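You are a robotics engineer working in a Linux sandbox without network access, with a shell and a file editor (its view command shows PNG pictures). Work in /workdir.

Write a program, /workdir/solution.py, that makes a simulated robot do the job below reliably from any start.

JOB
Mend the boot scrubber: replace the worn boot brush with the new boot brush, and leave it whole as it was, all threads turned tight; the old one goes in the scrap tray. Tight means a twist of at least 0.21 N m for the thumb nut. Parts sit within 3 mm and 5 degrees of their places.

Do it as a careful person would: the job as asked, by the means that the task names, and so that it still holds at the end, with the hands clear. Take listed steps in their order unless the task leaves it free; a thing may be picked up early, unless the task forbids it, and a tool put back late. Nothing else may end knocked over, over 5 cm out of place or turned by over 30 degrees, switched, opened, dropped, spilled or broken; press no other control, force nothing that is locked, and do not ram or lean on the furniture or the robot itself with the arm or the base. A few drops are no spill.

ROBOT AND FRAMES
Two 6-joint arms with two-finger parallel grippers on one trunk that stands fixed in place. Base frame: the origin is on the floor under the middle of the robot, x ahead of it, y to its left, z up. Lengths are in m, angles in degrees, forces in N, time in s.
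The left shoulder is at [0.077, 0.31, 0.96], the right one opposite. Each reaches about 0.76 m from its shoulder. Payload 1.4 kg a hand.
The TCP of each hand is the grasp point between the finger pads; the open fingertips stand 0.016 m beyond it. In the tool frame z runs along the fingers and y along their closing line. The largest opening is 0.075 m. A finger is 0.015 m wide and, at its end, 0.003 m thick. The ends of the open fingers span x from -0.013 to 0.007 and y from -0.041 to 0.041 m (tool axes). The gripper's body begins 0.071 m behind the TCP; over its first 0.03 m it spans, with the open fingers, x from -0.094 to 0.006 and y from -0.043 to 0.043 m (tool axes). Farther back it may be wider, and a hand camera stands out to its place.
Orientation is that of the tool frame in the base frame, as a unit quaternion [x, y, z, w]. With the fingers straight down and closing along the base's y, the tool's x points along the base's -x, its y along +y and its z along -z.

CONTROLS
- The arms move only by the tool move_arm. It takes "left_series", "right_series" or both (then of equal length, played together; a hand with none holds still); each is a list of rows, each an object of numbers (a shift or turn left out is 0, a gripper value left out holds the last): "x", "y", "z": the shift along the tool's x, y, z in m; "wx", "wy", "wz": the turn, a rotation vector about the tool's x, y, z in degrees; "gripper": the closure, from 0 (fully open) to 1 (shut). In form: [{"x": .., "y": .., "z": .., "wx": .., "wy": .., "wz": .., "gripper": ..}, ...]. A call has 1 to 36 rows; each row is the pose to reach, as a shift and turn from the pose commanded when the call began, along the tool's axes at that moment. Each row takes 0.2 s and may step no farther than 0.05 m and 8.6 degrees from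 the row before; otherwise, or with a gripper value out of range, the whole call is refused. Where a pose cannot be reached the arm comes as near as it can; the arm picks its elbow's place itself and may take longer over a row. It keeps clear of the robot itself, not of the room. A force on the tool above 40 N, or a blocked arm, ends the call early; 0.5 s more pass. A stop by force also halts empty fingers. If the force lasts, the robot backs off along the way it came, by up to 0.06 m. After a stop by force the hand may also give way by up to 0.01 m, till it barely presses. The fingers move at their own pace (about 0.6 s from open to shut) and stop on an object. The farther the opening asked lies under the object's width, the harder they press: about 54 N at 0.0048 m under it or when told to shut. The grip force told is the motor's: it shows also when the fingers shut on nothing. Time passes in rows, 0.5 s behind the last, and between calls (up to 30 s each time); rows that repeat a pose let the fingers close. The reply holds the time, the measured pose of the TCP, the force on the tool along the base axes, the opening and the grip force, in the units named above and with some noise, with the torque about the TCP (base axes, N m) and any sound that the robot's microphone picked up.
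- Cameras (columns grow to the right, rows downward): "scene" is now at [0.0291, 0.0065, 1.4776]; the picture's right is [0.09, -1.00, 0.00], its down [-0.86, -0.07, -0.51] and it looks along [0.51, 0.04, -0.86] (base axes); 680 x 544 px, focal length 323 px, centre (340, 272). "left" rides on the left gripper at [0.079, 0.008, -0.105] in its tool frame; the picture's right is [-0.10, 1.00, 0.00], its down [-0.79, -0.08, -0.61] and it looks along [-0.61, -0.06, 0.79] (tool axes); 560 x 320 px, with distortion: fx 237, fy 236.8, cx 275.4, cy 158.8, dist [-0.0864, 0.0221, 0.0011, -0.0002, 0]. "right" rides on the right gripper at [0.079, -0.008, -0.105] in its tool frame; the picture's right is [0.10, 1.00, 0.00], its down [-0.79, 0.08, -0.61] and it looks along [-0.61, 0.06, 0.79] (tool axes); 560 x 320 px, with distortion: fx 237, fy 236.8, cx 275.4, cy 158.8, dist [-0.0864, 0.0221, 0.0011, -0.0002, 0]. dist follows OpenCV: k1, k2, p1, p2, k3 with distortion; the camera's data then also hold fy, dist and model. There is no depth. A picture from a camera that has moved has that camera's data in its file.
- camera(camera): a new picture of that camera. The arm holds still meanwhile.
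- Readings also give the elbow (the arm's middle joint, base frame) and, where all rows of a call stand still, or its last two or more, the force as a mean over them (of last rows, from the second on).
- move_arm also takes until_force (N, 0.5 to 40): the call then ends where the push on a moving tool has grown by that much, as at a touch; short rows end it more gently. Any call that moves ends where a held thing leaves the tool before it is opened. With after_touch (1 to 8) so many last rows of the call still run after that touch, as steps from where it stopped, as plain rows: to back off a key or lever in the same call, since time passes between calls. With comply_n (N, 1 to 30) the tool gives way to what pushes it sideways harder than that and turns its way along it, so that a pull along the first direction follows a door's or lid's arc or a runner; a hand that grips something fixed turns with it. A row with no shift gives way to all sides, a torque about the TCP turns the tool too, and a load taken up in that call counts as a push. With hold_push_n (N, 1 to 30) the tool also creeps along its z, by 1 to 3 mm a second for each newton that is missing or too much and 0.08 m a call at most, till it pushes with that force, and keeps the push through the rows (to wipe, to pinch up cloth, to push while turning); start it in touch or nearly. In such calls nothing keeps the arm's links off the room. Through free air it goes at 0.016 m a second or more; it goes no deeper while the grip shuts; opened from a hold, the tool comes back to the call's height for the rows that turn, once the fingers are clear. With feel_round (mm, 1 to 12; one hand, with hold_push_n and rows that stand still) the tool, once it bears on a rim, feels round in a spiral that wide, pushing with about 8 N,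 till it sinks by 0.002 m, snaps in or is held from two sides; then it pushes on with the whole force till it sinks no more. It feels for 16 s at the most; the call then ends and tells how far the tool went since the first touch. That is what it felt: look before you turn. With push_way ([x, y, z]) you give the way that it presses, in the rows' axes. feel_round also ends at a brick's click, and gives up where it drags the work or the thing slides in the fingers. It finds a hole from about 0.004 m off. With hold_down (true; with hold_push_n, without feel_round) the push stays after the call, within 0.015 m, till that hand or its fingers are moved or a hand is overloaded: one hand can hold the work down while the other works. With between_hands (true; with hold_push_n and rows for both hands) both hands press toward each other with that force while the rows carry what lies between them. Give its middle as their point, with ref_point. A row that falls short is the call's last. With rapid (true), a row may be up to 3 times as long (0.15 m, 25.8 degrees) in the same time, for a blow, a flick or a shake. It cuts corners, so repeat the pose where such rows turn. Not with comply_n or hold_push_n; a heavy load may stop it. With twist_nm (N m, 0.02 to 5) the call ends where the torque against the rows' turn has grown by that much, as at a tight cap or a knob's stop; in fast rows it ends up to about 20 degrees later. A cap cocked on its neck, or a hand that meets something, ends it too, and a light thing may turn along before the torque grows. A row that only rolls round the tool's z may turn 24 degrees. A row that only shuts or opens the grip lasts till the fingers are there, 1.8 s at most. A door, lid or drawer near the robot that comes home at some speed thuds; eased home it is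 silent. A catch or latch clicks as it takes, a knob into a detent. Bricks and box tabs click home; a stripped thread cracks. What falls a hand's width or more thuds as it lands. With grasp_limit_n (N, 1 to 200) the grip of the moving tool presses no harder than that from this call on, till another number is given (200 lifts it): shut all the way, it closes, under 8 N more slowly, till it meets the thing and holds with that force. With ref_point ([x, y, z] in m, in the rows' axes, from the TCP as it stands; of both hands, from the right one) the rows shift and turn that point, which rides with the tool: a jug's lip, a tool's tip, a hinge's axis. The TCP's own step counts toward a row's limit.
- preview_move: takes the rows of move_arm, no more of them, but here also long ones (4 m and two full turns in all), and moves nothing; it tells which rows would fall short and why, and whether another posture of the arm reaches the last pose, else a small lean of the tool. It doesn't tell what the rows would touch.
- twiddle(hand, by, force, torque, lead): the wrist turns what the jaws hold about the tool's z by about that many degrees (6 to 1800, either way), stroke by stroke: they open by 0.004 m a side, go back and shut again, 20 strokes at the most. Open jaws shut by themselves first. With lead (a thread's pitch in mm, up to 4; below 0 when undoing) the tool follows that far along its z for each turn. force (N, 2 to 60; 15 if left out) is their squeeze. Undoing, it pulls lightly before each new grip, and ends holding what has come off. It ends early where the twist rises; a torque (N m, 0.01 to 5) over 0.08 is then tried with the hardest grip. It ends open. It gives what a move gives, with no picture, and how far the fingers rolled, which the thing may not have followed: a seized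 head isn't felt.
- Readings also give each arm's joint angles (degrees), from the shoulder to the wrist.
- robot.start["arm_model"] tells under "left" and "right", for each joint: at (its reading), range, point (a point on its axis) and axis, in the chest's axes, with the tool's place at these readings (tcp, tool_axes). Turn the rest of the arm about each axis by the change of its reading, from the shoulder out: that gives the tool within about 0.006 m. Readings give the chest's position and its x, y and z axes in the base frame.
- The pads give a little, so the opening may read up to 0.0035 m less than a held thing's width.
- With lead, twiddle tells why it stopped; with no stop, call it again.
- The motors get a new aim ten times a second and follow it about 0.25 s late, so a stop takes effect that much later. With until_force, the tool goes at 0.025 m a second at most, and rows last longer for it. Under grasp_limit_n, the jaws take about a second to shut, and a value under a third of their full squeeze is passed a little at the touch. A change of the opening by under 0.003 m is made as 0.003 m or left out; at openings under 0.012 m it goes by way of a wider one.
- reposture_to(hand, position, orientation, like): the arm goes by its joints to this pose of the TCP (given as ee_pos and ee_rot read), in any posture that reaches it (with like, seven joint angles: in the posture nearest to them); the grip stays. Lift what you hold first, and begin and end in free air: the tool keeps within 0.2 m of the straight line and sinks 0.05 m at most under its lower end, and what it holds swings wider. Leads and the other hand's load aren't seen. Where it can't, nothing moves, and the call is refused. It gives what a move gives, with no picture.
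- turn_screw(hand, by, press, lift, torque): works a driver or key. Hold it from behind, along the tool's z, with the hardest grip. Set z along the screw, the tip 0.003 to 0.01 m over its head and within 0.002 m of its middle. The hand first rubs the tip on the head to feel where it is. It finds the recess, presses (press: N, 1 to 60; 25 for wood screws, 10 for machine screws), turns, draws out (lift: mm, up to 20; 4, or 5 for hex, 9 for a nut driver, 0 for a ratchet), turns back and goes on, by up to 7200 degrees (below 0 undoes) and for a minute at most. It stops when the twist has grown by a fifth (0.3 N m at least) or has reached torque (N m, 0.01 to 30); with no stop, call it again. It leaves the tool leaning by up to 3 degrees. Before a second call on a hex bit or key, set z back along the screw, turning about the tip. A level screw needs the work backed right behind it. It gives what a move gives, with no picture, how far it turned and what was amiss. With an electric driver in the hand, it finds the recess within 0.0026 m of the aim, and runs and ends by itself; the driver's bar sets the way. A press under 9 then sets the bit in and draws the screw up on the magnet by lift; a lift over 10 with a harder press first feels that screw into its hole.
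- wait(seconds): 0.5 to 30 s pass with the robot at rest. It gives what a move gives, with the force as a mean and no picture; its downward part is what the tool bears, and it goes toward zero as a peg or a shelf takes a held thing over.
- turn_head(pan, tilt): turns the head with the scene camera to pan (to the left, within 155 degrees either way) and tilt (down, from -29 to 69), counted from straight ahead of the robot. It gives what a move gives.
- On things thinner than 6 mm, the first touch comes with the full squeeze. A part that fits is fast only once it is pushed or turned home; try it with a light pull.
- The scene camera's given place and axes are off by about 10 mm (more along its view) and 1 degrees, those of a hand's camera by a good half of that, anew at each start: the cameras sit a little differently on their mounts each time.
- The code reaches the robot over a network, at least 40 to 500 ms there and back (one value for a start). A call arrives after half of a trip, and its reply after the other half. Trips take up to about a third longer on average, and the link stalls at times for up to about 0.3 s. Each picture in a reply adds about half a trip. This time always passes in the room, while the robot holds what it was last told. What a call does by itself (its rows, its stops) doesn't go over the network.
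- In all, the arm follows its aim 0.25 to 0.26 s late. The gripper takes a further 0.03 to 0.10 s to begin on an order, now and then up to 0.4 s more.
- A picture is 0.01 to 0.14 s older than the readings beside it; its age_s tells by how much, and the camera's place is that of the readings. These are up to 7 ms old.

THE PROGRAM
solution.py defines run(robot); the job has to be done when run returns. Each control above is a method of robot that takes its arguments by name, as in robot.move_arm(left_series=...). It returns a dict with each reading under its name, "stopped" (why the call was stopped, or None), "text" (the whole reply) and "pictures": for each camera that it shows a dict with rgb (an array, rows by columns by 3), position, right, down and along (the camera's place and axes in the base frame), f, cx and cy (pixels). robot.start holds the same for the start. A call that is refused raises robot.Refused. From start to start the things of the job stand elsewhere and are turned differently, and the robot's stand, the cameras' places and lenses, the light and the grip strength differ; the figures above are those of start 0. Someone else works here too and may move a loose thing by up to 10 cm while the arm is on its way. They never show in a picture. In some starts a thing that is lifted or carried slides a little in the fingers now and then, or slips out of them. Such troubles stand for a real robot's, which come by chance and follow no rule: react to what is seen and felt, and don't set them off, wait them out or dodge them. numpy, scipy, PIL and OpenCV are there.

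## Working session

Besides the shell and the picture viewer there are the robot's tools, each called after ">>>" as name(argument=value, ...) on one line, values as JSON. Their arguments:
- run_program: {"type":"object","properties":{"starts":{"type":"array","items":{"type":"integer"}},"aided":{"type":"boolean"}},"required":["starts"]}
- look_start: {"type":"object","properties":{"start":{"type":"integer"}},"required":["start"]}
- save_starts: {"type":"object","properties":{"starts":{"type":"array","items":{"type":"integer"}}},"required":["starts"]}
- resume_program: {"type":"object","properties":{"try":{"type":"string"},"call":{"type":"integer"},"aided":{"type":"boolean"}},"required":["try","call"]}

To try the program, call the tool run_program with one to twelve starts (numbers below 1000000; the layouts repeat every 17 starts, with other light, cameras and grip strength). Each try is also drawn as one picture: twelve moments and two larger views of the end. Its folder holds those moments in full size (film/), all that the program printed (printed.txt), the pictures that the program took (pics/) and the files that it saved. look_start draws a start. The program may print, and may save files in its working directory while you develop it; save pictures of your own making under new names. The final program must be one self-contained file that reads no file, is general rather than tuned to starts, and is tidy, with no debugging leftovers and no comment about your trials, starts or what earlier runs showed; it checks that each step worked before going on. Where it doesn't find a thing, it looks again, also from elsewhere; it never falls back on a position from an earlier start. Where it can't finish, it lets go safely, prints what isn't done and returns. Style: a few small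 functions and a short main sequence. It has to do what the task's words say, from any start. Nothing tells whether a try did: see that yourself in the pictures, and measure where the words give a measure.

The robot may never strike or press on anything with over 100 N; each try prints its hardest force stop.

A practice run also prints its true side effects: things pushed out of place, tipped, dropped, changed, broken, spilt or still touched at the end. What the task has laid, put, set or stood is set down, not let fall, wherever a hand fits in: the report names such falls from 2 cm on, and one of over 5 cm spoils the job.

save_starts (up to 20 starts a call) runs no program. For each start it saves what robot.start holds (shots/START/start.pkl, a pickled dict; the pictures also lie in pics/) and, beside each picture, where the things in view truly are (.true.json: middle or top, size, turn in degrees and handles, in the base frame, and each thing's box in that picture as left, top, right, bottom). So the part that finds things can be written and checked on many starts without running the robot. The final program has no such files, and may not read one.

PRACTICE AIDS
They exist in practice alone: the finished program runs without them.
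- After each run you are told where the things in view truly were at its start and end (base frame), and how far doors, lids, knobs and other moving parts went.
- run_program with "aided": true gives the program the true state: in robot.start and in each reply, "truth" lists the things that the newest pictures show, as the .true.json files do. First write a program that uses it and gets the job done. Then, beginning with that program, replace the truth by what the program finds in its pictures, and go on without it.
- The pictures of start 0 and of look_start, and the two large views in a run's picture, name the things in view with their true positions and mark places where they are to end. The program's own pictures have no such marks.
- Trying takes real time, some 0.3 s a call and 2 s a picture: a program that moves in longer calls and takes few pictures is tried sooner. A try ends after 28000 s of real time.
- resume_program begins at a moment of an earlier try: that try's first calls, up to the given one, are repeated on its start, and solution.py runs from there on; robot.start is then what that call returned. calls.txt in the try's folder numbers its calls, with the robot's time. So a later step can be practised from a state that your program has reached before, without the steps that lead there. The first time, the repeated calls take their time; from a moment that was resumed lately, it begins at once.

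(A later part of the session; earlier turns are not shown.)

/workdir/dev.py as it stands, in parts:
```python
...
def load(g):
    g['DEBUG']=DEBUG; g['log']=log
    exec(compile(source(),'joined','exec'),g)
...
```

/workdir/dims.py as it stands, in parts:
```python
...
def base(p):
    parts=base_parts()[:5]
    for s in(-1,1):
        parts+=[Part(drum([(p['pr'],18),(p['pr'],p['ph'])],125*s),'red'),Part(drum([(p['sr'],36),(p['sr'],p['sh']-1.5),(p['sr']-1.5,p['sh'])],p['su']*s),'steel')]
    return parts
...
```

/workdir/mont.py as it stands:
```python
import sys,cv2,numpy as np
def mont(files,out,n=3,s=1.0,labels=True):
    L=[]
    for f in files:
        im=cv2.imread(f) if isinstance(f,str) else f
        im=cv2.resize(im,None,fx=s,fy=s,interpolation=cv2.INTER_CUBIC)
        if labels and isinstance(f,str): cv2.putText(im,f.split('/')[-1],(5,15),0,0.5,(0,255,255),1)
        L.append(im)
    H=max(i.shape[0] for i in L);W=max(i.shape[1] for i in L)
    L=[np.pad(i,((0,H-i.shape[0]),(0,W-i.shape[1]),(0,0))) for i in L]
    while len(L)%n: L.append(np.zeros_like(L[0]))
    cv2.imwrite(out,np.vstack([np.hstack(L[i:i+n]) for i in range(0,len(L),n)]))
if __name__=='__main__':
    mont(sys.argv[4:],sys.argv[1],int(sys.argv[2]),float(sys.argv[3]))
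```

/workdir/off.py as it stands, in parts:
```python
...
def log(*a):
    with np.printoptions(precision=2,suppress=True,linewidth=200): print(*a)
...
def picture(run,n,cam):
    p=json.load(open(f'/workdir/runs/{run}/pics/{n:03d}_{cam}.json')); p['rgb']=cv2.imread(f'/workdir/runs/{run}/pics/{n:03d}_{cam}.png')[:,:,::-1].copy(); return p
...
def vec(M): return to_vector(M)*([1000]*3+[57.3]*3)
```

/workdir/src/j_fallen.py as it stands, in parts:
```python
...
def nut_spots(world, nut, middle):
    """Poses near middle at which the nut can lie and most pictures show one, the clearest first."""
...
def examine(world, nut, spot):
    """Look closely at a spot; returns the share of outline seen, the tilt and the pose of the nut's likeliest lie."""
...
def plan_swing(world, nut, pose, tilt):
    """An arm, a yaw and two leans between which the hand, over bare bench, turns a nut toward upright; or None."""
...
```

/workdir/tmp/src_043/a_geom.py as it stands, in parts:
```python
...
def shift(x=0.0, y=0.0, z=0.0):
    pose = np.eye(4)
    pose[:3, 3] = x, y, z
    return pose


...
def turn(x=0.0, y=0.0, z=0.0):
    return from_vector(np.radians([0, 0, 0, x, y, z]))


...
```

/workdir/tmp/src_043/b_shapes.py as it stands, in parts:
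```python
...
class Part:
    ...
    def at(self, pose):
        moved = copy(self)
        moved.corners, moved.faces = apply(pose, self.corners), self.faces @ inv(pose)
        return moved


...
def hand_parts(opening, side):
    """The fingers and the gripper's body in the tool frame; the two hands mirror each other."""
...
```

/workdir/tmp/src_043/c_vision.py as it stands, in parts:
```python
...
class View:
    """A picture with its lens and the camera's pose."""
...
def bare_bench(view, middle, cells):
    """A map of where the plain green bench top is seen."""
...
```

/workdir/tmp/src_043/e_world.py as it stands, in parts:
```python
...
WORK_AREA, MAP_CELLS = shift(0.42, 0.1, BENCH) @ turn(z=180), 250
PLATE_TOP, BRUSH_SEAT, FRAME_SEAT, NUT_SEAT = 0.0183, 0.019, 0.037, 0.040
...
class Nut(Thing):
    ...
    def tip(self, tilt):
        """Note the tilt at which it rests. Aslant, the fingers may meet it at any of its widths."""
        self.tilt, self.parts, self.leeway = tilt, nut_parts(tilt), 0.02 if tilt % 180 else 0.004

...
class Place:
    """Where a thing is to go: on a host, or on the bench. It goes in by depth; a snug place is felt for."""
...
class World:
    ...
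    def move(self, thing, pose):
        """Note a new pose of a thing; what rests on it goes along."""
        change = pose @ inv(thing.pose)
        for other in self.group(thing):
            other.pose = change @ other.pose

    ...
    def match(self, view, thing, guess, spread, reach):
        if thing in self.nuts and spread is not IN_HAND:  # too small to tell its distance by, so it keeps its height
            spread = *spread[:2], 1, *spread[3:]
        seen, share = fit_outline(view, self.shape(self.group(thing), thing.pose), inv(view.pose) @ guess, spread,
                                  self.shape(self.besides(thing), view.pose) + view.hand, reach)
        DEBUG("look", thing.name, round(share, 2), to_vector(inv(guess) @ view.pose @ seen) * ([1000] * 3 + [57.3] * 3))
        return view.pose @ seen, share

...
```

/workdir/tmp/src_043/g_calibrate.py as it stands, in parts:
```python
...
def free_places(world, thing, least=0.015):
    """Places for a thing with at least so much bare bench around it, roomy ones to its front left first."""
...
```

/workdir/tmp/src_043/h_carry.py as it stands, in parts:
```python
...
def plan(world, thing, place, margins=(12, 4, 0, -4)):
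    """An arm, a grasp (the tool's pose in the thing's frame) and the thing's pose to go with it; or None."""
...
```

>>> run_program(starts=[94,95,96,97,98,99,100,101,102,103,104,105])

```text
start 94: the program ran to its end; ended at 948 s after 577 calls; force stops 0; side effects: none; picture: runs/043_start94/film.png
truly, at the start (base frame, m): scrubber base middle [0.423, -0.039, 0.819], turned -99.0 degrees; new boot brush middle [0.487, 0.305, 0.802], turned 71.0 degrees; scraper frame middle [0.423, -0.039, 0.828], turned -99.0 degrees; thumb nut middle [0.443, 0.084, 0.828], turned -99.0 degrees; thumb nut middle [0.403, -0.163, 0.828], turned -99.0 degrees; worn boot brush middle [0.423, -0.039, 0.818], turned -99.0 degrees; scrap top [0.44, -0.295, 0.784], turned -90.0 degrees; scrap tray middle [0.44, -0.295, 0.795], turned -90.0 degrees; right bench drawer middle [0.456, -0.237, 0.662], slid to 0.0 (shut 0.0, open 0.33); middle bench drawer middle [0.456, 0.27, 0.662], slid to 0.0 (shut 0.0, open 0.33); scrubber leaflet middle [0.678, -0.03, 0.913], turned -91.0 degrees; olive duster middle [0.656, 0.384, 0.793], its own corners [[0.718, 0.446, 0.781], [0.599, 0.425, 0.782], [0.599, 0.354, 0.782], [0.72, 0.348, 0.782]], 36% lying open
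truly, at the end (base frame, m): scrubber base middle [0.423, -0.039, 0.819], turned -99.0 degrees; new boot brush middle [0.423, -0.039, 0.821], turned -99.0 degrees; scraper frame middle [0.423, -0.04, 0.828], turned -99.0 degrees; thumb nut middle [0.442, 0.085, 0.828], turned 173.0 degrees; thumb nut middle [0.404, -0.162, 0.828], turned -131.0 degrees; worn boot brush middle [0.448, -0.297, 0.803], turned 180.0 degrees; scrap top [0.44, -0.295, 0.784], turned -90.0 degrees; scrap tray middle [0.44, -0.295, 0.795], turned -90.0 degrees; sole brush middle [0.6, -0.43, 0.797], turned -70.0 degrees
truly, parts that move: right bench drawer slides from 0 (shut) to 330 (open) mm: 0 at the start, 0 to 0 on the way, 0 at the end; middle bench drawer slides from 0 (shut) to 330 (open) mm: 0 at the start, 0 to 0 on the way, 0 at the end; left bench drawer slides from 0 (shut) to 330 (open) mm: 0 at the start, 0 to 0 on the way, 0 at the end; left small cupboard door turns from 0 (shut) to 112 (open) degrees: 0 at the start, 0 to 0 on the way, 0 at the end; right small cupboard door turns from 0 (shut) to 112 (open) degrees: 0 at the start, 0 to 0 on the way, 0 at the end
Trying again: the scraper frame is not in the fingers.
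Trying again: the new brush has moved.
The boot scrubber is mended.

start 95: the program ran to its end; ended at 929 s after 526 calls; force stops 0; side effects: none; picture: runs/043_start95/film.png
truly, at the start (base frame, m): scrubber base middle [0.368, 0.094, 0.819], turned -93.0 degrees; new boot brush middle [0.36, 0.354, 0.802], turned 12.0 degrees; scraper frame middle [0.368, 0.094, 0.828], turned -93.0 degrees; thumb nut middle [0.375, 0.218, 0.828], turned -93.0 degrees; thumb nut middle [0.361, -0.031, 0.828], turned -93.0 degrees; worn boot brush middle [0.368, 0.094, 0.818], turned -93.0 degrees; scrap top [0.365, -0.188, 0.784], turned -93.0 degrees; scrap tray middle [0.365, -0.188, 0.795], turned -93.0 degrees; middle bench drawer middle [0.406, 0.32, 0.662], slid to 0.0 (shut 0.0, open 0.33); right bench drawer middle [0.406, -0.187, 0.662], slid to 0.0 (shut 0.0, open 0.33); scrubber leaflet middle [0.634, 0.021, 0.913], turned -92.0 degrees
truly, at the end (base frame, m): scrubber base middle [0.368, 0.094, 0.819], turned -93.0 degrees; new boot brush middle [0.368, 0.093, 0.821], turned -93.0 degrees; scraper frame middle [0.368, 0.094, 0.828], turned -93.0 degrees; thumb nut middle [0.375, 0.219, 0.828], turned 172.0 degrees; thumb nut middle [0.361, -0.031, 0.828], turned 123.0 degrees; worn boot brush middle [0.367, -0.191, 0.803], turned 176.0 degrees; scrap top [0.365, -0.188, 0.784], turned -93.0 degrees; scrap tray middle [0.365, -0.188, 0.795], turned -93.0 degrees; sole brush middle [0.55, -0.38, 0.797], turned -70.0 degrees; middle bench drawer middle [0.406, 0.32, 0.662], slid to 0.0 (shut 0.0, open 0.33); olive duster middle [0.606, 0.434, 0.793], its own corners [[0.668, 0.496, 0.781], [0.55, 0.475, 0.782], [0.549, 0.404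, 0.782], [0.67, 0.398, 0.782]], 36% lying open; school shoe middle [0.621, 0.575, 0.815], turned 4.0 degrees
truly, parts that move: middle bench drawer slides from 0 (shut) to 330 (open) mm: 0 at the start, 0 to 0 on the way, 0 at the end; right bench drawer slides from 0 (shut) to 330 (open) mm: 0 at the start, 0 to 0 on the way, 0 at the end; left small cupboard door turns from 0 (shut) to 112 (open) degrees: 0 at the start, 0 to 0 on the way, 0 at the end; right small cupboard door turns from 0 (shut) to 112 (open) degrees: 0 at the start, 0 to 0 on the way, 0 at the end; left bench drawer slides from 0 (shut) to 330 (open) mm: 0 at the start, 0 to 0 on the way, 0 at the end
The boot scrubber is mended.

start 96: the program ran to its end; ended at 981 s after 592 calls; force stops 0; side effects: none; picture: runs/043_start96/film.png
truly, at the start (base frame, m): scrubber base middle [0.43, -0.014, 0.819], turned -86.0 degrees; new boot brush middle [0.472, 0.306, 0.802], turned 108.0 degrees; scraper frame middle [0.43, -0.014, 0.828], turned -86.0 degrees; thumb nut middle [0.422, 0.111, 0.828], turned -86.0 degrees; thumb nut middle [0.438, -0.138, 0.828], turned -86.0 degrees; worn boot brush middle [0.43, -0.014, 0.818], turned -86.0 degrees; scrap top [0.424, -0.345, 0.784], turned -97.0 degrees; scrap tray middle [0.424, -0.345, 0.795], turned -97.0 degrees; right bench drawer middle [0.456, -0.237, 0.662], slid to 0.0 (shut 0.0, open 0.33); scrubber leaflet middle [0.678, -0.008, 0.913], turned -92.0 degrees; middle bench drawer middle [0.456, 0.27, 0.662], slid to 0.0 (shut 0.0, open 0.33); olive duster middle [0.656, 0.384, 0.793], its own corners [[0.718, 0.446, 0.781], [0.599, 0.425, 0.782], [0.599, 0.354, 0.782], [0.72, 0.348, 0.782]], 36%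 lying open
truly, at the end (base frame, m): scrubber base middle [0.43, -0.014, 0.819], turned -86.0 degrees; new boot brush middle [0.43, -0.014, 0.821], turned 93.0 degrees; scraper frame middle [0.43, -0.014, 0.828], turned -86.0 degrees; thumb nut middle [0.422, 0.111, 0.828], turned -178.0 degrees; thumb nut middle [0.438, -0.138, 0.828], turned 177.0 degrees; worn boot brush middle [0.422, -0.346, 0.803], turned 173.0 degrees; scrap top [0.424, -0.345, 0.784], turned -97.0 degrees; scrap tray middle [0.424, -0.345, 0.795], turned -97.0 degrees; sole brush middle [0.6, -0.43, 0.797], turned -70.0 degrees
truly, parts that move: right bench drawer slides from 0 (shut) to 330 (open) mm: 0 at the start, 0 to 0 on the way, 0 at the end; middle bench drawer slides from 0 (shut) to 330 (open) mm: 0 at the start, 0 to 0 on the way, 0 at the end; left bench drawer slides from 0 (shut) to 330 (open) mm: 0 at the start, 0 to 0 on the way, 0 at the end; left small cupboard door turns from 0 (shut) to 112 (open) degrees: 0 at the start, 0 to 0 on the way, 0 at the end; right small cupboard door turns from 0 (shut) to 112 (open) degrees: 0 at the start, 0 to 0 on the way, 0 at the end
Trying again: the right nut has moved.
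Trying again: the right nut is not in the fingers.
The boot scrubber is mended.

start 97: the program ran to its end; ended at 1128 s after 689 calls; force stops 0; side effects: none; picture: runs/043_start97/film.png
truly, at the start (base frame, m): scrubber base middle [0.438, 0.026, 0.819], turned -99.0 degrees; new boot brush middle [0.457, 0.346, 0.802], turned 14.0 degrees; scraper frame middle [0.438, 0.026, 0.828], turned -99.0 degrees; thumb nut middle [0.458, 0.149, 0.828], turned -99.0 degrees; thumb nut middle [0.417, -0.098, 0.828], turned -99.0 degrees; worn boot brush middle [0.438, 0.026, 0.818], turned -99.0 degrees; scrap top [0.425, -0.279, 0.784], turned -92.0 degrees; scrap tray middle [0.425, -0.279, 0.795], turned -92.0 degrees; right bench drawer middle [0.456, -0.187, 0.662], slid to 0.0 (shut 0.0, open 0.33); middle bench drawer middle [0.456, 0.32, 0.662], slid to 0.0 (shut 0.0, open 0.33)
truly, at the end (base frame, m): scrubber base middle [0.438, 0.026, 0.819], turned -99.0 degrees; new boot brush middle [0.438, 0.026, 0.821], turned -99.0 degrees; scraper frame middle [0.438, 0.026, 0.828], turned -99.0 degrees; thumb nut middle [0.458, 0.149, 0.828], turned -166.0 degrees; thumb nut middle [0.417, -0.097, 0.828], turned -104.0 degrees; worn boot brush middle [0.422, -0.281, 0.803], turned 178.0 degrees; scrap top [0.425, -0.279, 0.784], turned -92.0 degrees; scrap tray middle [0.425, -0.279, 0.795], turned -92.0 degrees; sole brush middle [0.6, -0.38, 0.797], turned -70.0 degrees; middle bench drawer middle [0.456, 0.32, 0.662], slid to 0.0 (shut 0.0, open 0.33)
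truly, parts that move: right bench drawer slides from 0 (shut) to 330 (open) mm: 0 at the start, 0 to 0 on the way, 0 at the end; middle bench drawer slides from 0 (shut) to 330 (open) mm: 0 at the start, 0 to 0 on the way, 0 at the end; left small cupboard door turns from 0 (shut) to 112 (open) degrees: 0 at the start, 0 to 0 on the way, 0 at the end; right small cupboard door turns from 0 (shut) to 112 (open) degrees: 0 at the start, 0 to 0 on the way, 0 at the end; left bench drawer slides from 0 (shut) to 330 (open) mm: 0 at the start, 0 to 0 on the way, 0 at the end
Trying again: the left nut is not in the fingers.
Trying again: the scraper frame is not in the fingers.
Trying again: the scraper frame is not in the fingers.
Trying again: the scraper frame is not in the fingers.
The boot scrubber is mended.

start 98: the program ran to its end; ended at 1017 s after 621 calls; force stops 0; side effects: none; picture: runs/043_start98/film.png
truly, at the start (base frame, m): scrubber base middle [0.511, 0.021, 0.819], turned -82.0 degrees; new boot brush middle [0.498, 0.281, 0.802], turned -161.0 degrees; scraper frame middle [0.511, 0.021, 0.828], turned -82.0 degrees; thumb nut middle [0.493, 0.145, 0.828], turned -82.0 degrees; thumb nut middle [0.529, -0.103, 0.828], turned -82.0 degrees; worn boot brush middle [0.511, 0.021, 0.818], turned -82.0 degrees; scrap tray middle [0.462, -0.251, 0.795], turned -90.0 degrees; right bench drawer middle [0.506, -0.187, 0.662], slid to 0.0 (shut 0.0, open 0.33)
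truly, at the end (base frame, m): scrubber base middle [0.51, 0.021, 0.819], turned -82.0 degrees; new boot brush middle [0.511, 0.02, 0.821], turned 98.0 degrees; scraper frame middle [0.51, 0.02, 0.828], turned -82.0 degrees; thumb nut middle [0.493, 0.145, 0.828], turned 161.0 degrees; thumb nut middle [0.528, -0.103, 0.828], turned -66.0 degrees; worn boot brush middle [0.467, -0.252, 0.803], turned -180.0 degrees; scrap top [0.462, -0.251, 0.784], turned -90.0 degrees; scrap tray middle [0.462, -0.251, 0.795], turned -90.0 degrees
truly, parts that move: right bench drawer slides from 0 (shut) to 330 (open) mm: 0 at the start, 0 to 0 on the way, 0 at the end; middle bench drawer slides from 0 (shut) to 330 (open) mm: 0 at the start, 0 to 0 on the way, 0 at the end; left small cupboard door turns from 0 (shut) to 112 (open) degrees: 0 at the start, 0 to 0 on the way, 0 at the end; right small cupboard door turns from 0 (shut) to 112 (open) degrees: 0 at the start, 0 to 0 on the way, 0 at the end; left bench drawer slides from 0 (shut) to 330 (open) mm: 0 at the start, 0 to 0 on the way, 0 at the end
The boot scrubber is mended.

start 99: the program ran to its end; ended at 848 s after 525 calls; force stops 0; side effects: none; picture: runs/043_start99/film.png
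truly, at the start (base frame, m): scrubber base middle [0.333, -0.05, 0.819], turned -77.0 degrees; new boot brush middle [0.357, 0.219, 0.802], turned -3.0 degrees; scraper frame middle [0.333, -0.05, 0.828], turned -77.0 degrees; thumb nut middle [0.306, 0.072, 0.828], turned -77.0 degrees; thumb nut middle [0.361, -0.172, 0.828], turned -77.0 degrees; worn boot brush middle [0.333, -0.05, 0.818], turned -77.0 degrees; scrap top [0.363, -0.329, 0.784], turned -92.0 degrees; scrap tray middle [0.363, -0.329, 0.795], turned -92.0 degrees; scrubber leaflet middle [0.598, -0.085, 0.913], turned -89.0 degrees; right bench drawer middle [0.356, -0.287, 0.662], slid to 0.0 (shut 0.0, open 0.33); sole brush middle [0.5, -0.48, 0.797], turned -70.0 degrees; right small cupboard door middle [0.724, -0.219, 1.002], turned to 0.0 degrees (shut 0.0, open 112.0); olive duster middle [0.556, 0.334, 0.793], its own corners [[0.618, 0.396, 0.781], [0.499, 0.375, 0.782], [0.499, 0.304, 0.782], [0.62, 0.298, 0.782]], 36% lying open
truly, at the end (base frame, m): scrubber base middle [0.334, -0.05, 0.819], turned -77.0 degrees; new boot brush middle [0.334, -0.05, 0.821], turned -77.0 degrees; scraper frame middle [0.334, -0.051, 0.828], turned -77.0 degrees; thumb nut middle [0.306, 0.072, 0.828], turned 174.0 degrees; thumb nut middle [0.361, -0.172, 0.828], turned -175.0 degrees; worn boot brush middle [0.362, -0.33, 0.803], turned 178.0 degrees; scrap top [0.363, -0.329, 0.784], turned -92.0 degrees; scrap tray middle [0.363, -0.329, 0.795], turned -92.0 degrees; sole brush middle [0.5, -0.48, 0.797], turned -70.0 degrees; school shoe middle [0.571, 0.475, 0.815], turned 4.0 degrees; olive duster middle [0.556, 0.334, 0.793], its own corners [[0.618, 0.396, 0.781], [0.499, 0.375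, 0.782], [0.499, 0.304, 0.782], [0.62, 0.298, 0.782]], 36% lying open; school shoe middle [0.569, 0.585, 0.815], turned 4.0 degrees
truly, parts that move: right bench drawer slides from 0 (shut) to 330 (open) mm: 0 at the start, 0 to 0 on the way, 0 at the end; right small cupboard door turns from 0 (shut) to 112 (open) degrees: 0 at the start, 0 to 0 on the way, 0 at the end; left small cupboard door turns from 0 (shut) to 112 (open) degrees: 0 at the start, 0 to 0 on the way, 0 at the end; middle bench drawer slides from 0 (shut) to 330 (open) mm: 0 at the start, 0 to 0 on the way, 0 at the end
Trying again: the left hand met something.
The boot scrubber is mended.

start 100: the program ran to its end; ended at 1306 s after 777 calls; force stops 0; side effects: none; picture: runs/043_start100/film.png
truly, at the start (base frame, m): scrubber base middle [0.532, 0.142, 0.819], turned -104.0 degrees; new boot brush middle [0.519, 0.381, 0.802], turned 168.0 degrees; scraper frame middle [0.532, 0.142, 0.828], turned -104.0 degrees; thumb nut middle [0.563, 0.263, 0.828], turned -104.0 degrees; thumb nut middle [0.502, 0.021, 0.828], turned -104.0 degrees; worn boot brush middle [0.532, 0.142, 0.818], turned -104.0 degrees; scrap top [0.526, -0.2, 0.784], turned -91.0 degrees; scrap tray middle [0.526, -0.2, 0.795], turned -91.0 degrees; middle bench drawer middle [0.556, 0.37, 0.662], slid to 0.0 (shut 0.0, open 0.33)
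truly, at the end (base frame, m): scrubber base middle [0.532, 0.142, 0.819], turned -104.0 degrees; new boot brush middle [0.532, 0.141, 0.821], turned 76.0 degrees; scraper frame middle [0.532, 0.142, 0.828], turned -104.0 degrees; thumb nut middle [0.563, 0.263, 0.828], turned -5.0 degrees; thumb nut middle [0.501, 0.021, 0.828], turned -142.0 degrees; worn boot brush middle [0.534, -0.201, 0.803], turned 178.0 degrees; scrap top [0.526, -0.2, 0.784], turned -91.0 degrees; scrap tray middle [0.526, -0.2, 0.795], turned -91.0 degrees
truly, parts that move: middle bench drawer slides from 0 (shut) to 330 (open) mm: 0 at the start, 0 to 0 on the way, 0 at the end; left small cupboard door turns from 0 (shut) to 112 (open) degrees: 0 at the start, 0 to 0 on the way, 0 at the end; right bench drawer slides from 0 (shut) to 330 (open) mm: 0 at the start, 0 to 0 on the way, 0 at the end; right small cupboard door turns from 0 (shut) to 112 (open) degrees: 0 at the start, 0 to 0 on the way, 0 at the end; left bench drawer slides from 0 (shut) to 330 (open) mm: 0 at the start, 0 to 0 on the way, 0 at the end
The boot scrubber is mended.

start 101: the program ran to its end; ended at 941 s after 569 calls; force stops 0; side effects: none; picture: runs/043_start101/film.png
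truly, at the start (base frame, m): scrubber base middle [0.39, -0.082, 0.819], turned -104.0 degrees; new boot brush middle [0.395, 0.171, 0.802], turned -162.0 degrees; scraper frame middle [0.39, -0.082, 0.828], turned -104.0 degrees; thumb nut middle [0.42, 0.039, 0.828], turned -104.0 degrees; thumb nut middle [0.361, -0.203, 0.828], turned -104.0 degrees; worn boot brush middle [0.39, -0.082, 0.818], turned -104.0 degrees; scrap top [0.368, -0.345, 0.784], turned -90.0 degrees; scrap tray middle [0.368, -0.345, 0.795], turned -90.0 degrees; right bench drawer middle [0.406, -0.287, 0.662], slid to 0.0 (shut 0.0, open 0.33); olive duster middle [0.606, 0.334, 0.793], its own corners [[0.668, 0.396, 0.781], [0.549, 0.375, 0.782], [0.549, 0.304, 0.782], [0.67, 0.298, 0.782]], 36% lying open; school shoe middle [0.621, 0.475, 0.815], turned 4.0 degrees; middle bench drawer middle [0.406, 0.22, 0.662], slid to 0.0 (shut 0.0, open 0.33); scrubber leaflet middle [0.651, -0.063, 0.913], turned -90.0 degrees; school shoe middle [0.619, 0.585, 0.815], turned 4.0 degrees
truly, at the end (base frame, m): scrubber base middle [0.391, -0.082, 0.819], turned -104.0 degrees; new boot brush middle [0.39, -0.082, 0.821], turned 76.0 degrees; scraper frame middle [0.391, -0.083, 0.828], turned -104.0 degrees; thumb nut middle [0.42, 0.039, 0.828], turned 169.0 degrees; thumb nut middle [0.367, -0.186, 0.832], turned -96.0 degrees; worn boot brush middle [0.365, -0.346, 0.803], turned 179.0 degrees; scrap top [0.368, -0.345, 0.784], turned -90.0 degrees; scrap tray middle [0.368, -0.345, 0.795], turned -90.0 degrees; sole brush middle [0.55, -0.48, 0.797], turned -70.0 degrees; right bench drawer middle [0.406, -0.287, 0.662], slid to 0.0 (shut 0.0, open 0.33); olive duster middle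 [0.606, 0.334, 0.793], its own corners [[0.668, 0.396, 0.781], [0.549, 0.375, 0.782], [0.549, 0.304, 0.782], [0.67, 0.298, 0.782]], 36% lying open; school shoe middle [0.621, 0.475, 0.815], turned 4.0 degrees; middle bench drawer middle [0.406, 0.22, 0.662], slid to 0.0 (shut 0.0, open 0.33)
truly, parts that move: right bench drawer slides from 0 (shut) to 330 (open) mm: 0 at the start, 0 to 0 on the way, 0 at the end; middle bench drawer slides from 0 (shut) to 330 (open) mm: 0 at the start, 0 to 0 on the way, 0 at the end; right small cupboard door turns from 0 (shut) to 112 (open) degrees: 0 at the start, 0 to 0 on the way, 0 at the end; left bench drawer slides from 0 (shut) to 330 (open) mm: 0 at the start, 0 to 0 on the way, 0 at the end; left small cupboard door turns from 0 (shut) to 112 (open) degrees: 0 at the start, 0 to 0 on the way, 0 at the end
Trying again: the right nut is not in the fingers.
Trying again: the left hand met something.
Trying again: the right nut lies where no hand can get at it.
Trying again: the right nut lies where no hand can get at it.
Trying again: the right nut lies where no hand can get at it.
Trying again: the right nut lies where no hand can get at it.
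Trying again: the right nut lies where no hand can get at it.
Trying again: the right nut lies where no hand can get at it.
Trying again: the right nut lies where no hand can get at it.
Trying again: the right nut lies where no hand can get at it.
Stopped: the right nut is not in its place. Still to do: screw the right nut tight.

start 102: the program ran to its end; ended at 1027 s after 589 calls; force stops 0; side effects: none; picture: runs/043_start102/film.png
truly, at the start (base frame, m): scrubber base middle [0.438, -0.03, 0.819], turned -102.0 degrees; new boot brush middle [0.424, 0.309, 0.802], turned -112.0 degrees; scraper frame middle [0.438, -0.03, 0.828], turned -102.0 degrees; thumb nut middle [0.464, 0.092, 0.828], turned -102.0 degrees; thumb nut middle [0.411, -0.152, 0.828], turned -102.0 degrees; worn boot brush middle [0.438, -0.03, 0.818], turned -102.0 degrees; scrap top [0.442, -0.294, 0.784], turned -91.0 degrees; scrap tray middle [0.442, -0.294, 0.795], turned -91.0 degrees; right bench drawer middle [0.456, -0.237, 0.662], slid to 0.0 (shut 0.0, open 0.33); scrubber leaflet middle [0.695, -0.03, 0.913], turned -90.0 degrees; middle bench drawer middle [0.456, 0.27, 0.662], slid to 0.0 (shut 0.0, open 0.33)
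truly, at the end (base frame, m): scrubber base middle [0.437, -0.03, 0.819], turned -102.0 degrees; new boot brush middle [0.438, -0.031, 0.821], turned 78.0 degrees; scraper frame middle [0.438, -0.031, 0.828], turned -102.0 degrees; thumb nut middle [0.463, 0.092, 0.828], turned 140.0 degrees; thumb nut middle [0.411, -0.152, 0.828], turned -144.0 degrees; worn boot brush middle [0.442, -0.296, 0.803], turned 178.0 degrees; scrap top [0.442, -0.294, 0.784], turned -91.0 degrees; scrap tray middle [0.442, -0.294, 0.795], turned -91.0 degrees; sole brush middle [0.6, -0.43, 0.797], turned -70.0 degrees
truly, parts that move: right bench drawer slides from 0 (shut) to 330 (open) mm: 0 at the start, 0 to 0 on the way, 0 at the end; middle bench drawer slides from 0 (shut) to 330 (open) mm: 0 at the start, 0 to 0 on the way, 0 at the end; left bench drawer slides from 0 (shut) to 330 (open) mm: 0 at the start, 0 to 0 on the way, 0 at the end; left small cupboard door turns from 0 (shut) to 112 (open) degrees: 0 at the start, 0 to 0 on the way, 0 at the end; right small cupboard door turns from 0 (shut) to 112 (open) degrees: 0 at the start, 0 to 0 on the way, 0 at the end
Trying again: the scraper frame is not in the fingers.
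Trying again: the scraper frame is not in the fingers.
Trying again: the scraper frame is not in the fingers.
The boot scrubber is mended.

start 103: the program ran to its end; ended at 1130 s after 688 calls; force stops 0; side effects: none; picture: runs/043_start103/film.png
truly, at the start (base frame, m): scrubber base middle [0.304, 0.086, 0.819], turned -95.0 degrees; new boot brush middle [0.388, 0.396, 0.802], turned 9.0 degrees; scraper frame middle [0.304, 0.086, 0.828], turned -95.0 degrees; thumb nut middle [0.314, 0.211, 0.828], turned -95.0 degrees; thumb nut middle [0.293, -0.039, 0.828], turned -95.0 degrees; worn boot brush middle [0.304, 0.086, 0.818], turned -95.0 degrees; scrap top [0.353, -0.177, 0.784], turned -87.0 degrees; sole brush middle [0.5, -0.33, 0.797], turned -70.0 degrees; scrap tray middle [0.353, -0.177, 0.795], turned -87.0 degrees; steel water bowl middle [0.68, -0.355, 0.813], turned -90.0 degrees; olive duster middle [0.556, 0.484, 0.793], its own corners [[0.618, 0.546, 0.781], [0.499, 0.525, 0.782], [0.499, 0.455, 0.782], [0.62, 0.449, 0.782]], 36% lying open; scrubber leaflet middle [0.599, 0.058, 0.913], turned -90.0 degrees; right small cupboard door middle [0.724, -0.069, 1.002], turned to 0.0 degrees (shut 0.0, open 112.0); left small cupboard door middle [0.724, 0.209, 1.002], turned to 0.0 degrees (shut 0.0, open 112.0)
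truly, at the end (base frame, m): scrubber base middle [0.303, 0.086, 0.819], turned -95.0 degrees; new boot brush middle [0.304, 0.085, 0.821], turned -95.0 degrees; scraper frame middle [0.303, 0.085, 0.828], turned -95.0 degrees; thumb nut middle [0.314, 0.21, 0.828], turned -32.0 degrees; thumb nut middle [0.293, -0.039, 0.828], turned 142.0 degrees; worn boot brush middle [0.351, -0.18, 0.803], turned -177.0 degrees; scrap top [0.353, -0.177, 0.784], turned -87.0 degrees; sole brush middle [0.5, -0.33, 0.797], turned -70.0 degrees; scrap tray middle [0.353, -0.177, 0.795], turned -87.0 degrees; olive duster middle [0.556, 0.484, 0.793], its own corners [[0.618, 0.546, 0.781], [0.499, 0.525, 0.782], [0.499, 0.455, 0.782], [0.62, 0.449, 0.782]], 36% lying open; school shoe middle [0.571, 0.625, 0.815], turned 4.0 degrees
truly, parts that move: right small cupboard door turns from 0 (shut) to 112 (open) degrees: 0 at the start, 0 to 0 on the way, 0 at the end; left small cupboard door turns from 0 (shut) to 112 (open) degrees: 0 at the start, 0 to 0 on the way, 0 at the end; right bench drawer slides from 0 (shut) to 330 (open) mm: 0 at the start, 0 to 0 on the way, 0 at the end; middle bench drawer slides from 0 (shut) to 330 (open) mm: 0 at the start, 0 to 0 on the way, 0 at the end
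Trying again: the scraper frame is not in the fingers.
Trying again: the scraper frame is not in the fingers.
Trying again: the scraper frame does not lie in its place.
The boot scrubber is mended.

start 104: the program ran to its end; ended at 918 s after 540 calls; force stops 0; side effects: none; picture: runs/043_start104/film.png
truly, at the start (base frame, m): scrubber base middle [0.399, 0.114, 0.819], turned -91.0 degrees; new boot brush middle [0.426, 0.403, 0.802], turned 35.0 degrees; scraper frame middle [0.399, 0.114, 0.828], turned -91.0 degrees; thumb nut middle [0.402, 0.239, 0.828], turned -91.0 degrees; thumb nut middle [0.396, -0.011, 0.828], turned -91.0 degrees; worn boot brush middle [0.399, 0.114, 0.818], turned -91.0 degrees; scrap top [0.37, -0.197, 0.784], turned -84.0 degrees; scrap tray middle [0.37, -0.197, 0.795], turned -84.0 degrees; sole brush middle [0.55, -0.33, 0.797], turned -70.0 degrees; right bench drawer middle [0.406, -0.137, 0.662], slid to 0.0 (shut 0.0, open 0.33); steel water bowl middle [0.73, -0.355, 0.813], turned -90.0 degrees; middle bench drawer middle [0.406, 0.37, 0.662], slid to 0.0 (shut 0.0, open 0.33); scrubber leaflet middle [0.645, 0.079, 0.913], turned -88.0 degrees; olive duster middle [0.606, 0.484, 0.793], its own corners [[0.668, 0.546, 0.781], [0.549, 0.525, 0.782], [0.549, 0.455, 0.782], [0.67, 0.449, 0.782]], 36% lying open
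truly, at the end (base frame, m): scrubber base middle [0.399, 0.115, 0.819], turned -91.0 degrees; new boot brush middle [0.4, 0.115, 0.821], turned -91.0 degrees; scraper frame middle [0.399, 0.114, 0.828], turned -91.0 degrees; thumb nut middle [0.402, 0.239, 0.828], turned 171.0 degrees; thumb nut middle [0.396, -0.01, 0.828], turned -151.0 degrees; worn boot brush middle [0.387, -0.199, 0.803], turned -175.0 degrees; scrap top [0.37, -0.197, 0.784], turned -84.0 degrees; scrap tray middle [0.37, -0.197, 0.795], turned -84.0 degrees; sole brush middle [0.55, -0.33, 0.797], turned -70.0 degrees; middle bench drawer middle [0.406, 0.37, 0.662], slid to 0.0 (shut 0.0, open 0.33); olive duster middle [0.606, 0.484, 0.793], its own corners [[0.668, 0.546, 0.781], [0.549, 0.525, 0.782], [0.549, 0.455, 0.782], [0.67, 0.449, 0.782]], 36% lying open
truly, parts that move: right bench drawer slides from 0 (shut) to 330 (open) mm: 0 at the start, 0 to 0 on the way, 0 at the end; middle bench drawer slides from 0 (shut) to 330 (open) mm: 0 at the start, 0 to 0 on the way, 0 at the end; left small cupboard door turns from 0 (shut) to 112 (open) degrees: 0 at the start, 0 to 0 on the way, 0 at the end; right small cupboard door turns from 0 (shut) to 112 (open) degrees: 0 at the start, 0 to 0 on the way, 0 at the end; left bench drawer slides from 0 (shut) to 330 (open) mm: 0 at the start, 0 to 0 on the way, 0 at the end
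Trying again: the new brush is not in the fingers.
The boot scrubber is mended.

start 105: the program ran to its end; ended at 1271 s after 786 calls; force stops 0; side effects: none; picture: runs/043_start105/film.png
truly, at the start (base frame, m): scrubber base middle [0.452, 0.017, 0.819], turned -87.0 degrees; new boot brush middle [0.511, 0.273, 0.802], turned 10.0 degrees; scraper frame middle [0.452, 0.017, 0.828], turned -87.0 degrees; thumb nut middle [0.444, 0.142, 0.828], turned -87.0 degrees; thumb nut middle [0.459, -0.108, 0.828], turned -87.0 degrees; worn boot brush middle [0.452, 0.017, 0.818], turned -87.0 degrees; scrap top [0.432, -0.292, 0.784], turned -89.0 degrees; scrap tray middle [0.432, -0.292, 0.795], turned -89.0 degrees; right bench drawer middle [0.456, -0.237, 0.662], slid to 0.0 (shut 0.0, open 0.33); scrubber leaflet middle [0.69, -0.092, 0.913], turned -87.0 degrees; middle bench drawer middle [0.456, 0.27, 0.662], slid to 0.0 (shut 0.0, open 0.33)
truly, at the end (base frame, m): scrubber base middle [0.452, 0.017, 0.819], turned -87.0 degrees; new boot brush middle [0.452, 0.016, 0.821], turned -87.0 degrees; scraper frame middle [0.452, 0.016, 0.828], turned -87.0 degrees; thumb nut middle [0.444, 0.142, 0.828], turned -170.0 degrees; thumb nut middle [0.459, -0.108, 0.828], turned 121.0 degrees; worn boot brush middle [0.428, -0.294, 0.803], turned -180.0 degrees; scrap top [0.432, -0.292, 0.784], turned -89.0 degrees; scrap tray middle [0.432, -0.292, 0.795], turned -89.0 degrees; sole brush middle [0.6, -0.43, 0.797], turned -70.0 degrees
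truly, parts that move: right bench drawer slides from 0 (shut) to 330 (open) mm: 0 at the start, 0 to 0 on the way, 0 at the end; middle bench drawer slides from 0 (shut) to 330 (open) mm: 0 at the start, 0 to 0 on the way, 0 at the end; left bench drawer slides from 0 (shut) to 330 (open) mm: 0 at the start, 0 to 0 on the way, 0 at the end; left small cupboard door turns from 0 (shut) to 112 (open) degrees: 0 at the start, 0 to 0 on the way, 0 at the end; right small cupboard door turns from 0 (shut) to 112 (open) degrees: 0 at the start, 0 to 0 on the way, 0 at the end
Trying again: the left hand met something.
Trying again: the right nut does not go into its place.
The boot scrubber is mended.
```

```bash
cd /workdir; ls runs/043_start101/pics | wc -l; tail -150 runs/043_start101/calls.txt | cut -c1-200 | sed -n 1,6p; python - <<'EOF'
import glob,subprocess
a=sorted(glob.glob('runs/043_start101/pics/*right.png'),key=lambda f:int(f.split('/')[-1].split('_')[0]))
print([x.split('/')[-1][:3] for x in a[-75:]])
EOF
```

```text
272
420 661.1 s move_arm
421 662.2 s move_arm
422 663.4 s move_arm
423 664.4 s move_arm
424 666.2 s move_arm
425 666.2 s camera
['214', '217', '227', '263', '265', '271', '273', '275', '292', '462', '464', '470', '479', '481', '483', '485', '487', '489', '491', '505', '507', '509', '511', '513', '515', '517', '520', '522', '524', '526', '528', '530', '532', '534', '536', '538', '540', '543', '545', '547', '549', '551', '553', '555', '557', '559', '561', '563', '566', '568', '570', '572', '574', '576', '578', '580', '582', '584', '586', '588', '590', '592', '594', '596', '599', '601', '603', '605', '607', '609', '611', '613', '615', '617', '619']
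```

```bash
cd /workdir; ls runs/043_start101/pics | grep png | sort -n | awk -F_ '$1>440 && $1<515' | tr '\n' ' '; cd runs/043_start101/pics; python /workdir/mont.py /workdir/tmp/m.png 3 0.9 462_right.png 464_right.png 470_right.png 479_right.png 487_right.png 489_right.png 491_right.png 617_right.png 619_right.png
```

```text
462_right.png 464_right.png 470_right.png 479_right.png 481_right.png 483_right.png 485_right.png 487_right.png 489_right.png 491_right.png 496_left.png 498_left.png 505_right.png 507_right.png 509_right.png 511_right.png 513_right.png 
```

View /workdir/tmp/m.png

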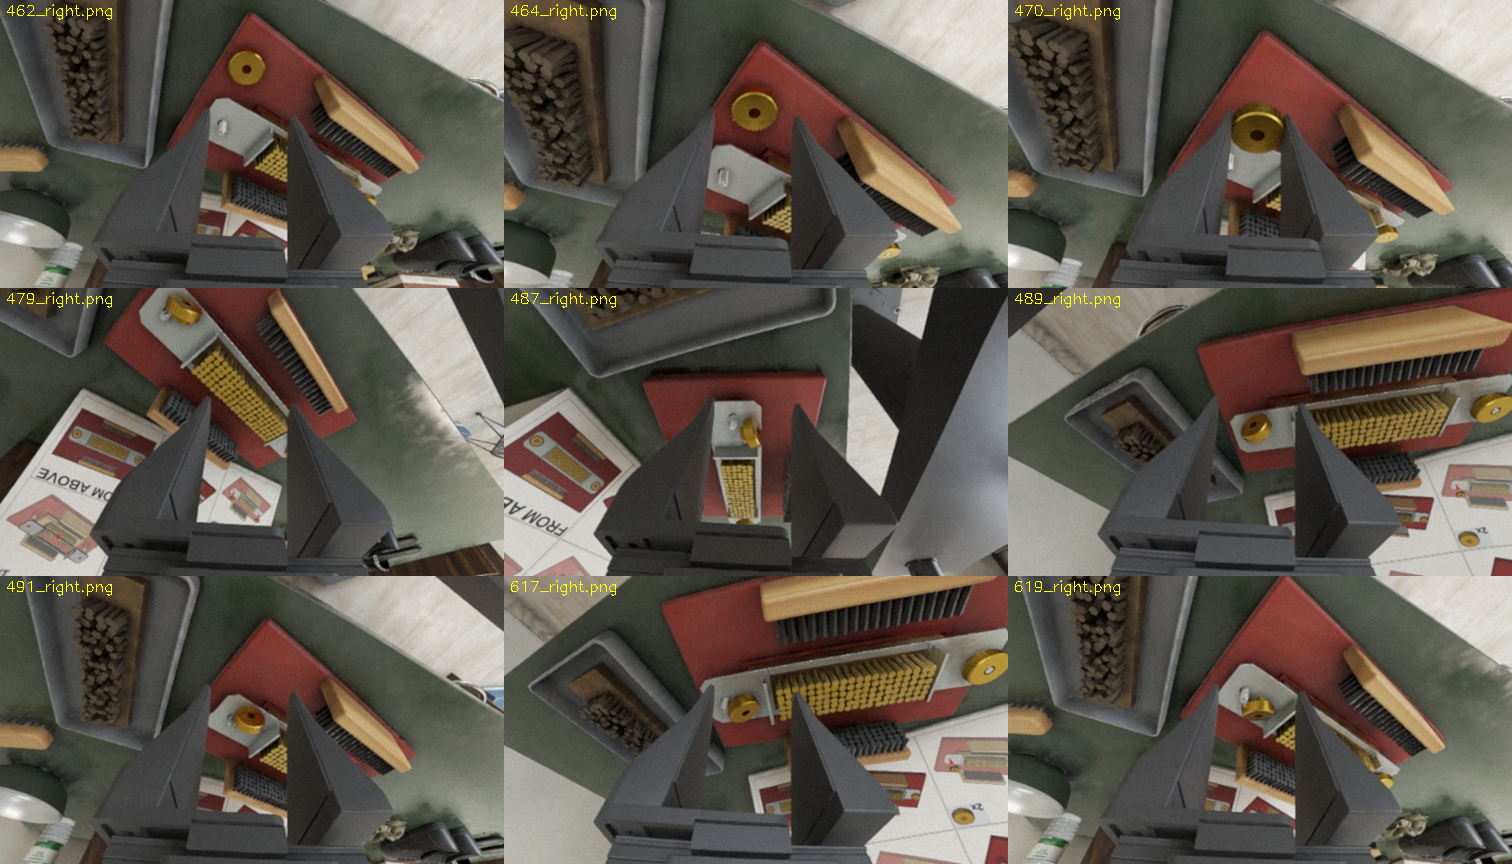

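```bash
cd /workdir; cat > t12.py <<'EOF'
from off import *
import glob
def rebuilt(run,layout,base,tray):
    class R: start=pickle.load(open('shots/%d/start.pkl'%layout,'rb'))
    w=World(R); w.move(w.base,shift(*base[:2],.78)@turn(z=base[2])); w.move(w.tray,shift(*tray[:2],.78)@turn(z=tray[2]))
    for f in sorted(glob.glob(f'runs/{run}/pics/*scene.png')):
        n=int(f.split('/')[-1][:3]); v=View(picture(run,n,'scene'))
        p,sh=w.match(v,w.base,w.base.pose,(20,20,20,2,2,2),20); v.pose=w.base.pose@inv(p)@v.pose
        w.bare|=bare_bench(v,WORK_AREA,MAP_CELLS)
    return w
def hview(w,run,n,cam,opening):
    v=View(picture(run,n,cam)); a=w.arms[cam=='right']; v.hand=[p.at(inv(a.mount)) for p in hand_parts(opening,a.side)]
    pose=w.base.pose
    for r in (30,12): pose,sh=w.match(v,w.base,pose,(20,20,20,6,6,6),r)
    v.pose=w.base.pose@inv(pose)@v.pose; print('base share',round(sh,2)); return v
if __name__=='__main__':
    def DEBUG(k,*a):
        if k not in('look','cand'): log(k,*a)
    run='043_start101'
    w=rebuilt(run,16,(.391,-.082,-104),(.368,-.345,-90))
    w.worn.host=w.tray; w.worn.pose=shift(.365,-.346,.784); w.new.pose=w.base.pose@shift(z=BRUSH_SEAT); w.new.host=w.base
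    nut=w.nuts[1]; nut.host=None; nut.pose=shift(.367,-.186,.82)
    V=[hview(w,run,n,'right',.049) for n in (615,617,619)]
    import itertools; it=itertools.cycle(V)
    dev_globals=examine.__globals__; dev_globals['hand_view']=lambda *a: next(it); dev_globals['DEBUG']=DEBUG
    sp=nut_spots(w,nut,nut.pose)
    share,tilt,pose=examine(w,nut,sp[0]); nut.tip(tilt); nut.pose=pose; log(share,tilt,vec(inv(w.base.pose)@pose))
    log('handy',plan(w,nut,Place(None,nut.pose),(4,0,-4)))
    for least in (.075,.05,.025):
        for p in free_places(w,nut,least): log(least,p.pose[:2,3]*1000,bool(plan_swing(w,nut,p.pose,180)),bool(plan_swing(w,nut,p.pose,180) and plan(w,nut,p)))
    pickle.dump((w.bare,nut.pose,tilt),open('tmp/s101.pkl','wb'))
EOF
python t12.py 2>&1 | cut -c1-200 | head -70
```

```text
look scrubber 0.9 [10.13  5.23  2.37  0.22 -0.59 -0.25] fit 0
look scrubber 0.96 [ 7.08  7.36  3.78  0.29 -0.14 -0.22] fit 0
look scrubber 0.96 [ 7.06  7.25  3.91  0.28 -0.12 -0.21] fit 0
look scrubber 0.94 [ 7.06  7.3   3.87  0.31 -0.17 -0.24] fit 0
look scrubber 0.96 [ 7.08  7.29  3.89  0.28 -0.08 -0.2 ] fit 0
look scrubber 0.89 [ 6.96  7.05  4.15  0.25 -0.13 -0.18] fit 0
look scrubber 0.75 [10.06  2.8   4.28 -1.36  0.6  -2.58] fit 0
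look scrubber 0.75 [ 0.03 -0.01  0.03  0.01 -0.01 -0.  ] fit 0
base share 0.75
look scrubber 0.63 [-4.81 -6.71  5.98 -1.17  1.38 -2.68] fit 0
look scrubber 0.64 [-0.  0. -0.  0. -0.  0.] fit 0
base share 0.64
look scrubber 0.69 [ 3.87 -5.32  6.08 -1.84  0.68 -2.74] fit 0
look scrubber 0.69 [ 0.01 -0.01  0.01 -0.   -0.   -0.  ] fit 0
base share 0.69
spots (0.34, [385.0, -189.0, 798.0])
input <off.View object at 0x7f5883dd7550> [<off.Part object at 0x7f586ca623c0>, <off.Part object at 0x7f586ca62740>, <off.Part object at 0x7f586ca627b0>, <off.Part object at 0x7f586ca63e70>, <off.Part
 [ 0.2   0.71  0.68 -0.02]
 [ 0.2   0.65 -0.74  0.25]
 [ 0.    0.    0.    1.  ]] (15, 15, 1, 2, 2, 12) [<off.Part object at 0x7f586ca62270>, <off.Part object at 0x7f586ca622e0>, <off.Part object at 0x7f586ca62350>, <off.Part object at 0x7f586ca62820>, <
input <off.View object at 0x7f586cb00e50> [<off.Part object at 0x7f586ca62270>, <off.Part object at 0x7f586ca622e0>, <off.Part object at 0x7f586ca62350>, <off.Part object at 0x7f586ca62820>, <off.Part
 [ 0.66 -0.32  0.68 -0.02]
 [ 0.61 -0.3  -0.73  0.25]
 [ 0.    0.    0.    1.  ]] (15, 15, 1, 2, 2, 12) [<off.Part object at 0x7f586ca62970>, <off.Part object at 0x7f586ca629e0>, <off.Part object at 0x7f586ca62a50>, <off.Part object at 0x7f586ca62dd0>, <
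input <off.View object at 0x7f586ceef020> [<off.Part object at 0x7f586ca62970>, <off.Part object at 0x7f586ca629e0>, <off.Part object at 0x7f586ca62a50>, <off.Part object at 0x7f586ca62dd0>, <off.Part
 [ 0.66  0.3   0.69 -0.02]
 [ 0.64  0.26 -0.73  0.25]
 [ 0.    0.    0.    1.  ]] (15, 15, 1, 2, 2, 12) [<off.Part object at 0x7f586ca62cf0>, <off.Part object at 0x7f586ca62e40>, <off.Part object at 0x7f586ca62eb0>, <off.Part object at 0x7f586ca62f20>, <
input <off.View object at 0x7f5883dd7550> [<off.Part object at 0x7f586ca63a10>, <off.Part object at 0x7f586ca639a0>, <off.Part object at 0x7f586ca62cf0>, <off.Part object at 0x7f586ca62e40>, <off.Part
 [ 0.2   0.71  0.68 -0.02]
 [ 0.2   0.65 -0.74  0.25]
 [ 0.    0.    0.    1.  ]] (15, 15, 1, 2, 2, 12) [<off.Part object at 0x7f586ca62120>, <off.Part object at 0x7f586ca62190>, <off.Part object at 0x7f586ca63c40>, <off.Part object at 0x7f586ca63cb0>, <
input <off.View object at 0x7f586cb00e50> [<off.Part object at 0x7f586ca62120>, <off.Part object at 0x7f586ca62190>, <off.Part object at 0x7f586ca63c40>, <off.Part object at 0x7f586ca63cb0>, <off.Part
 [ 0.66 -0.32  0.68 -0.02]
 [ 0.61 -0.3  -0.73  0.25]
 [ 0.    0.    0.    1.  ]] (15, 15, 1, 2, 2, 12) [<off.Part object at 0x7f586ca63e00>, <off.Part object at 0x7f586ca623c0>, <off.Part object at 0x7f586ca62740>, <off.Part object at 0x7f586ca627b0>, <
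input <off.View object at 0x7f586ceef020> [<off.Part object at 0x7f586ca63e00>, <off.Part object at 0x7f586ca623c0>, <off.Part object at 0x7f586ca62740>, <off.Part object at 0x7f586ca627b0>, <off.Part
 [ 0.66  0.3   0.69 -0.02]
 [ 0.64  0.26 -0.73  0.25]
 [ 0.    0.    0.    1.  ]] (15, 15, 1, 2, 2, 12) [<off.Part object at 0x7f586ca62200>, <off.Part object at 0x7f586ca62270>, <off.Part object at 0x7f586ca622e0>, <off.Part object at 0x7f586ca62350>, <
input <off.View object at 0x7f5883dd7550> [<off.Part object at 0x7f586ca62820>, <off.Part object at 0x7f586ca62890>, <off.Part object at 0x7f586ca62200>, <off.Part object at 0x7f586ca62270>, <off.Part
 [ 0.2   0.71  0.68 -0.02]
 [ 0.2   0.65 -0.74  0.25]
 [ 0.    0.    0.    1.  ]] (15, 15, 1, 2, 2, 12) [<off.Part object at 0x7f586ca63f50>, <off.Part object at 0x7f586ca63a10>, <off.Part object at 0x7f586ca639a0>, <off.Part object at 0x7f586ca62cf0>, <
fit <off.View object at 0x7f5883dd7550> [[274.63 159.24]
 [276.9  157.3 ]
 [279.   155.23]
 [279.39 152.33]
 [278.71 149.42]
 [277.55 146.65]
 [276.1  144.02]
 [274.42 141.53]
 [272.58 139.15]
 [269.55 162.06]
 [266.72 161.14]
 [251.23 143.22]
 [250.31 140.34]
 [250.45 137.35]
 [272.65 159.91]] [False False False False False False False False False False False False False False False]
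input <off.View object at 0x7f586cb00e50> [<off.Part object at 0x7f586ca63f50>, <off.Part object at 0x7f586ca63a10>, <off.Part object at 0x7f586ca639a0>, <off.Part object at 0x7f586ca62cf0>, <off.Part
 [ 0.66 -0.32  0.68 -0.02]
 [ 0.61 -0.3  -0.73  0.25]
 [ 0.    0.    0.    1.  ]] (15, 15, 1, 2, 2, 12) [<off.Part object at 0x7f586ca62f20>, <off.Part object at 0x7f586ca62120>, <off.Part object at 0x7f586ca62190>, <off.Part object at 0x7f586ca63c40>, <
input <off.View object at 0x7f586ceef020> [<off.Part object at 0x7f586ca62f20>, <off.Part object at 0x7f586ca62120>, <off.Part object at 0x7f586ca62190>, <off.Part object at 0x7f586ca63c40>, <off.Part
 [ 0.66  0.3   0.69 -0.02]
 [ 0.64  0.26 -0.73  0.25]
 [ 0.    0.    0.    1.  ]] (15, 15, 1, 2, 2, 12) [<off.Part object at 0x7f586ca63d90>, <off.Part object at 0x7f586ca63e00>, <off.Part object at 0x7f586ca623c0>, <off.Part object at 0x7f586ca62740>, <
input <off.View object at 0x7f5883dd7550> [<off.Part object at 0x7f586ca63d90>, <off.Part object at 0x7f586ca63e00>, <off.Part object at 0x7f586ca623c0>, <off.Part object at 0x7f586ca62740>, <off.Part
 [ 0.53  0.51  0.68 -0.02]
 [ 0.5   0.46 -0.74  0.25]
```

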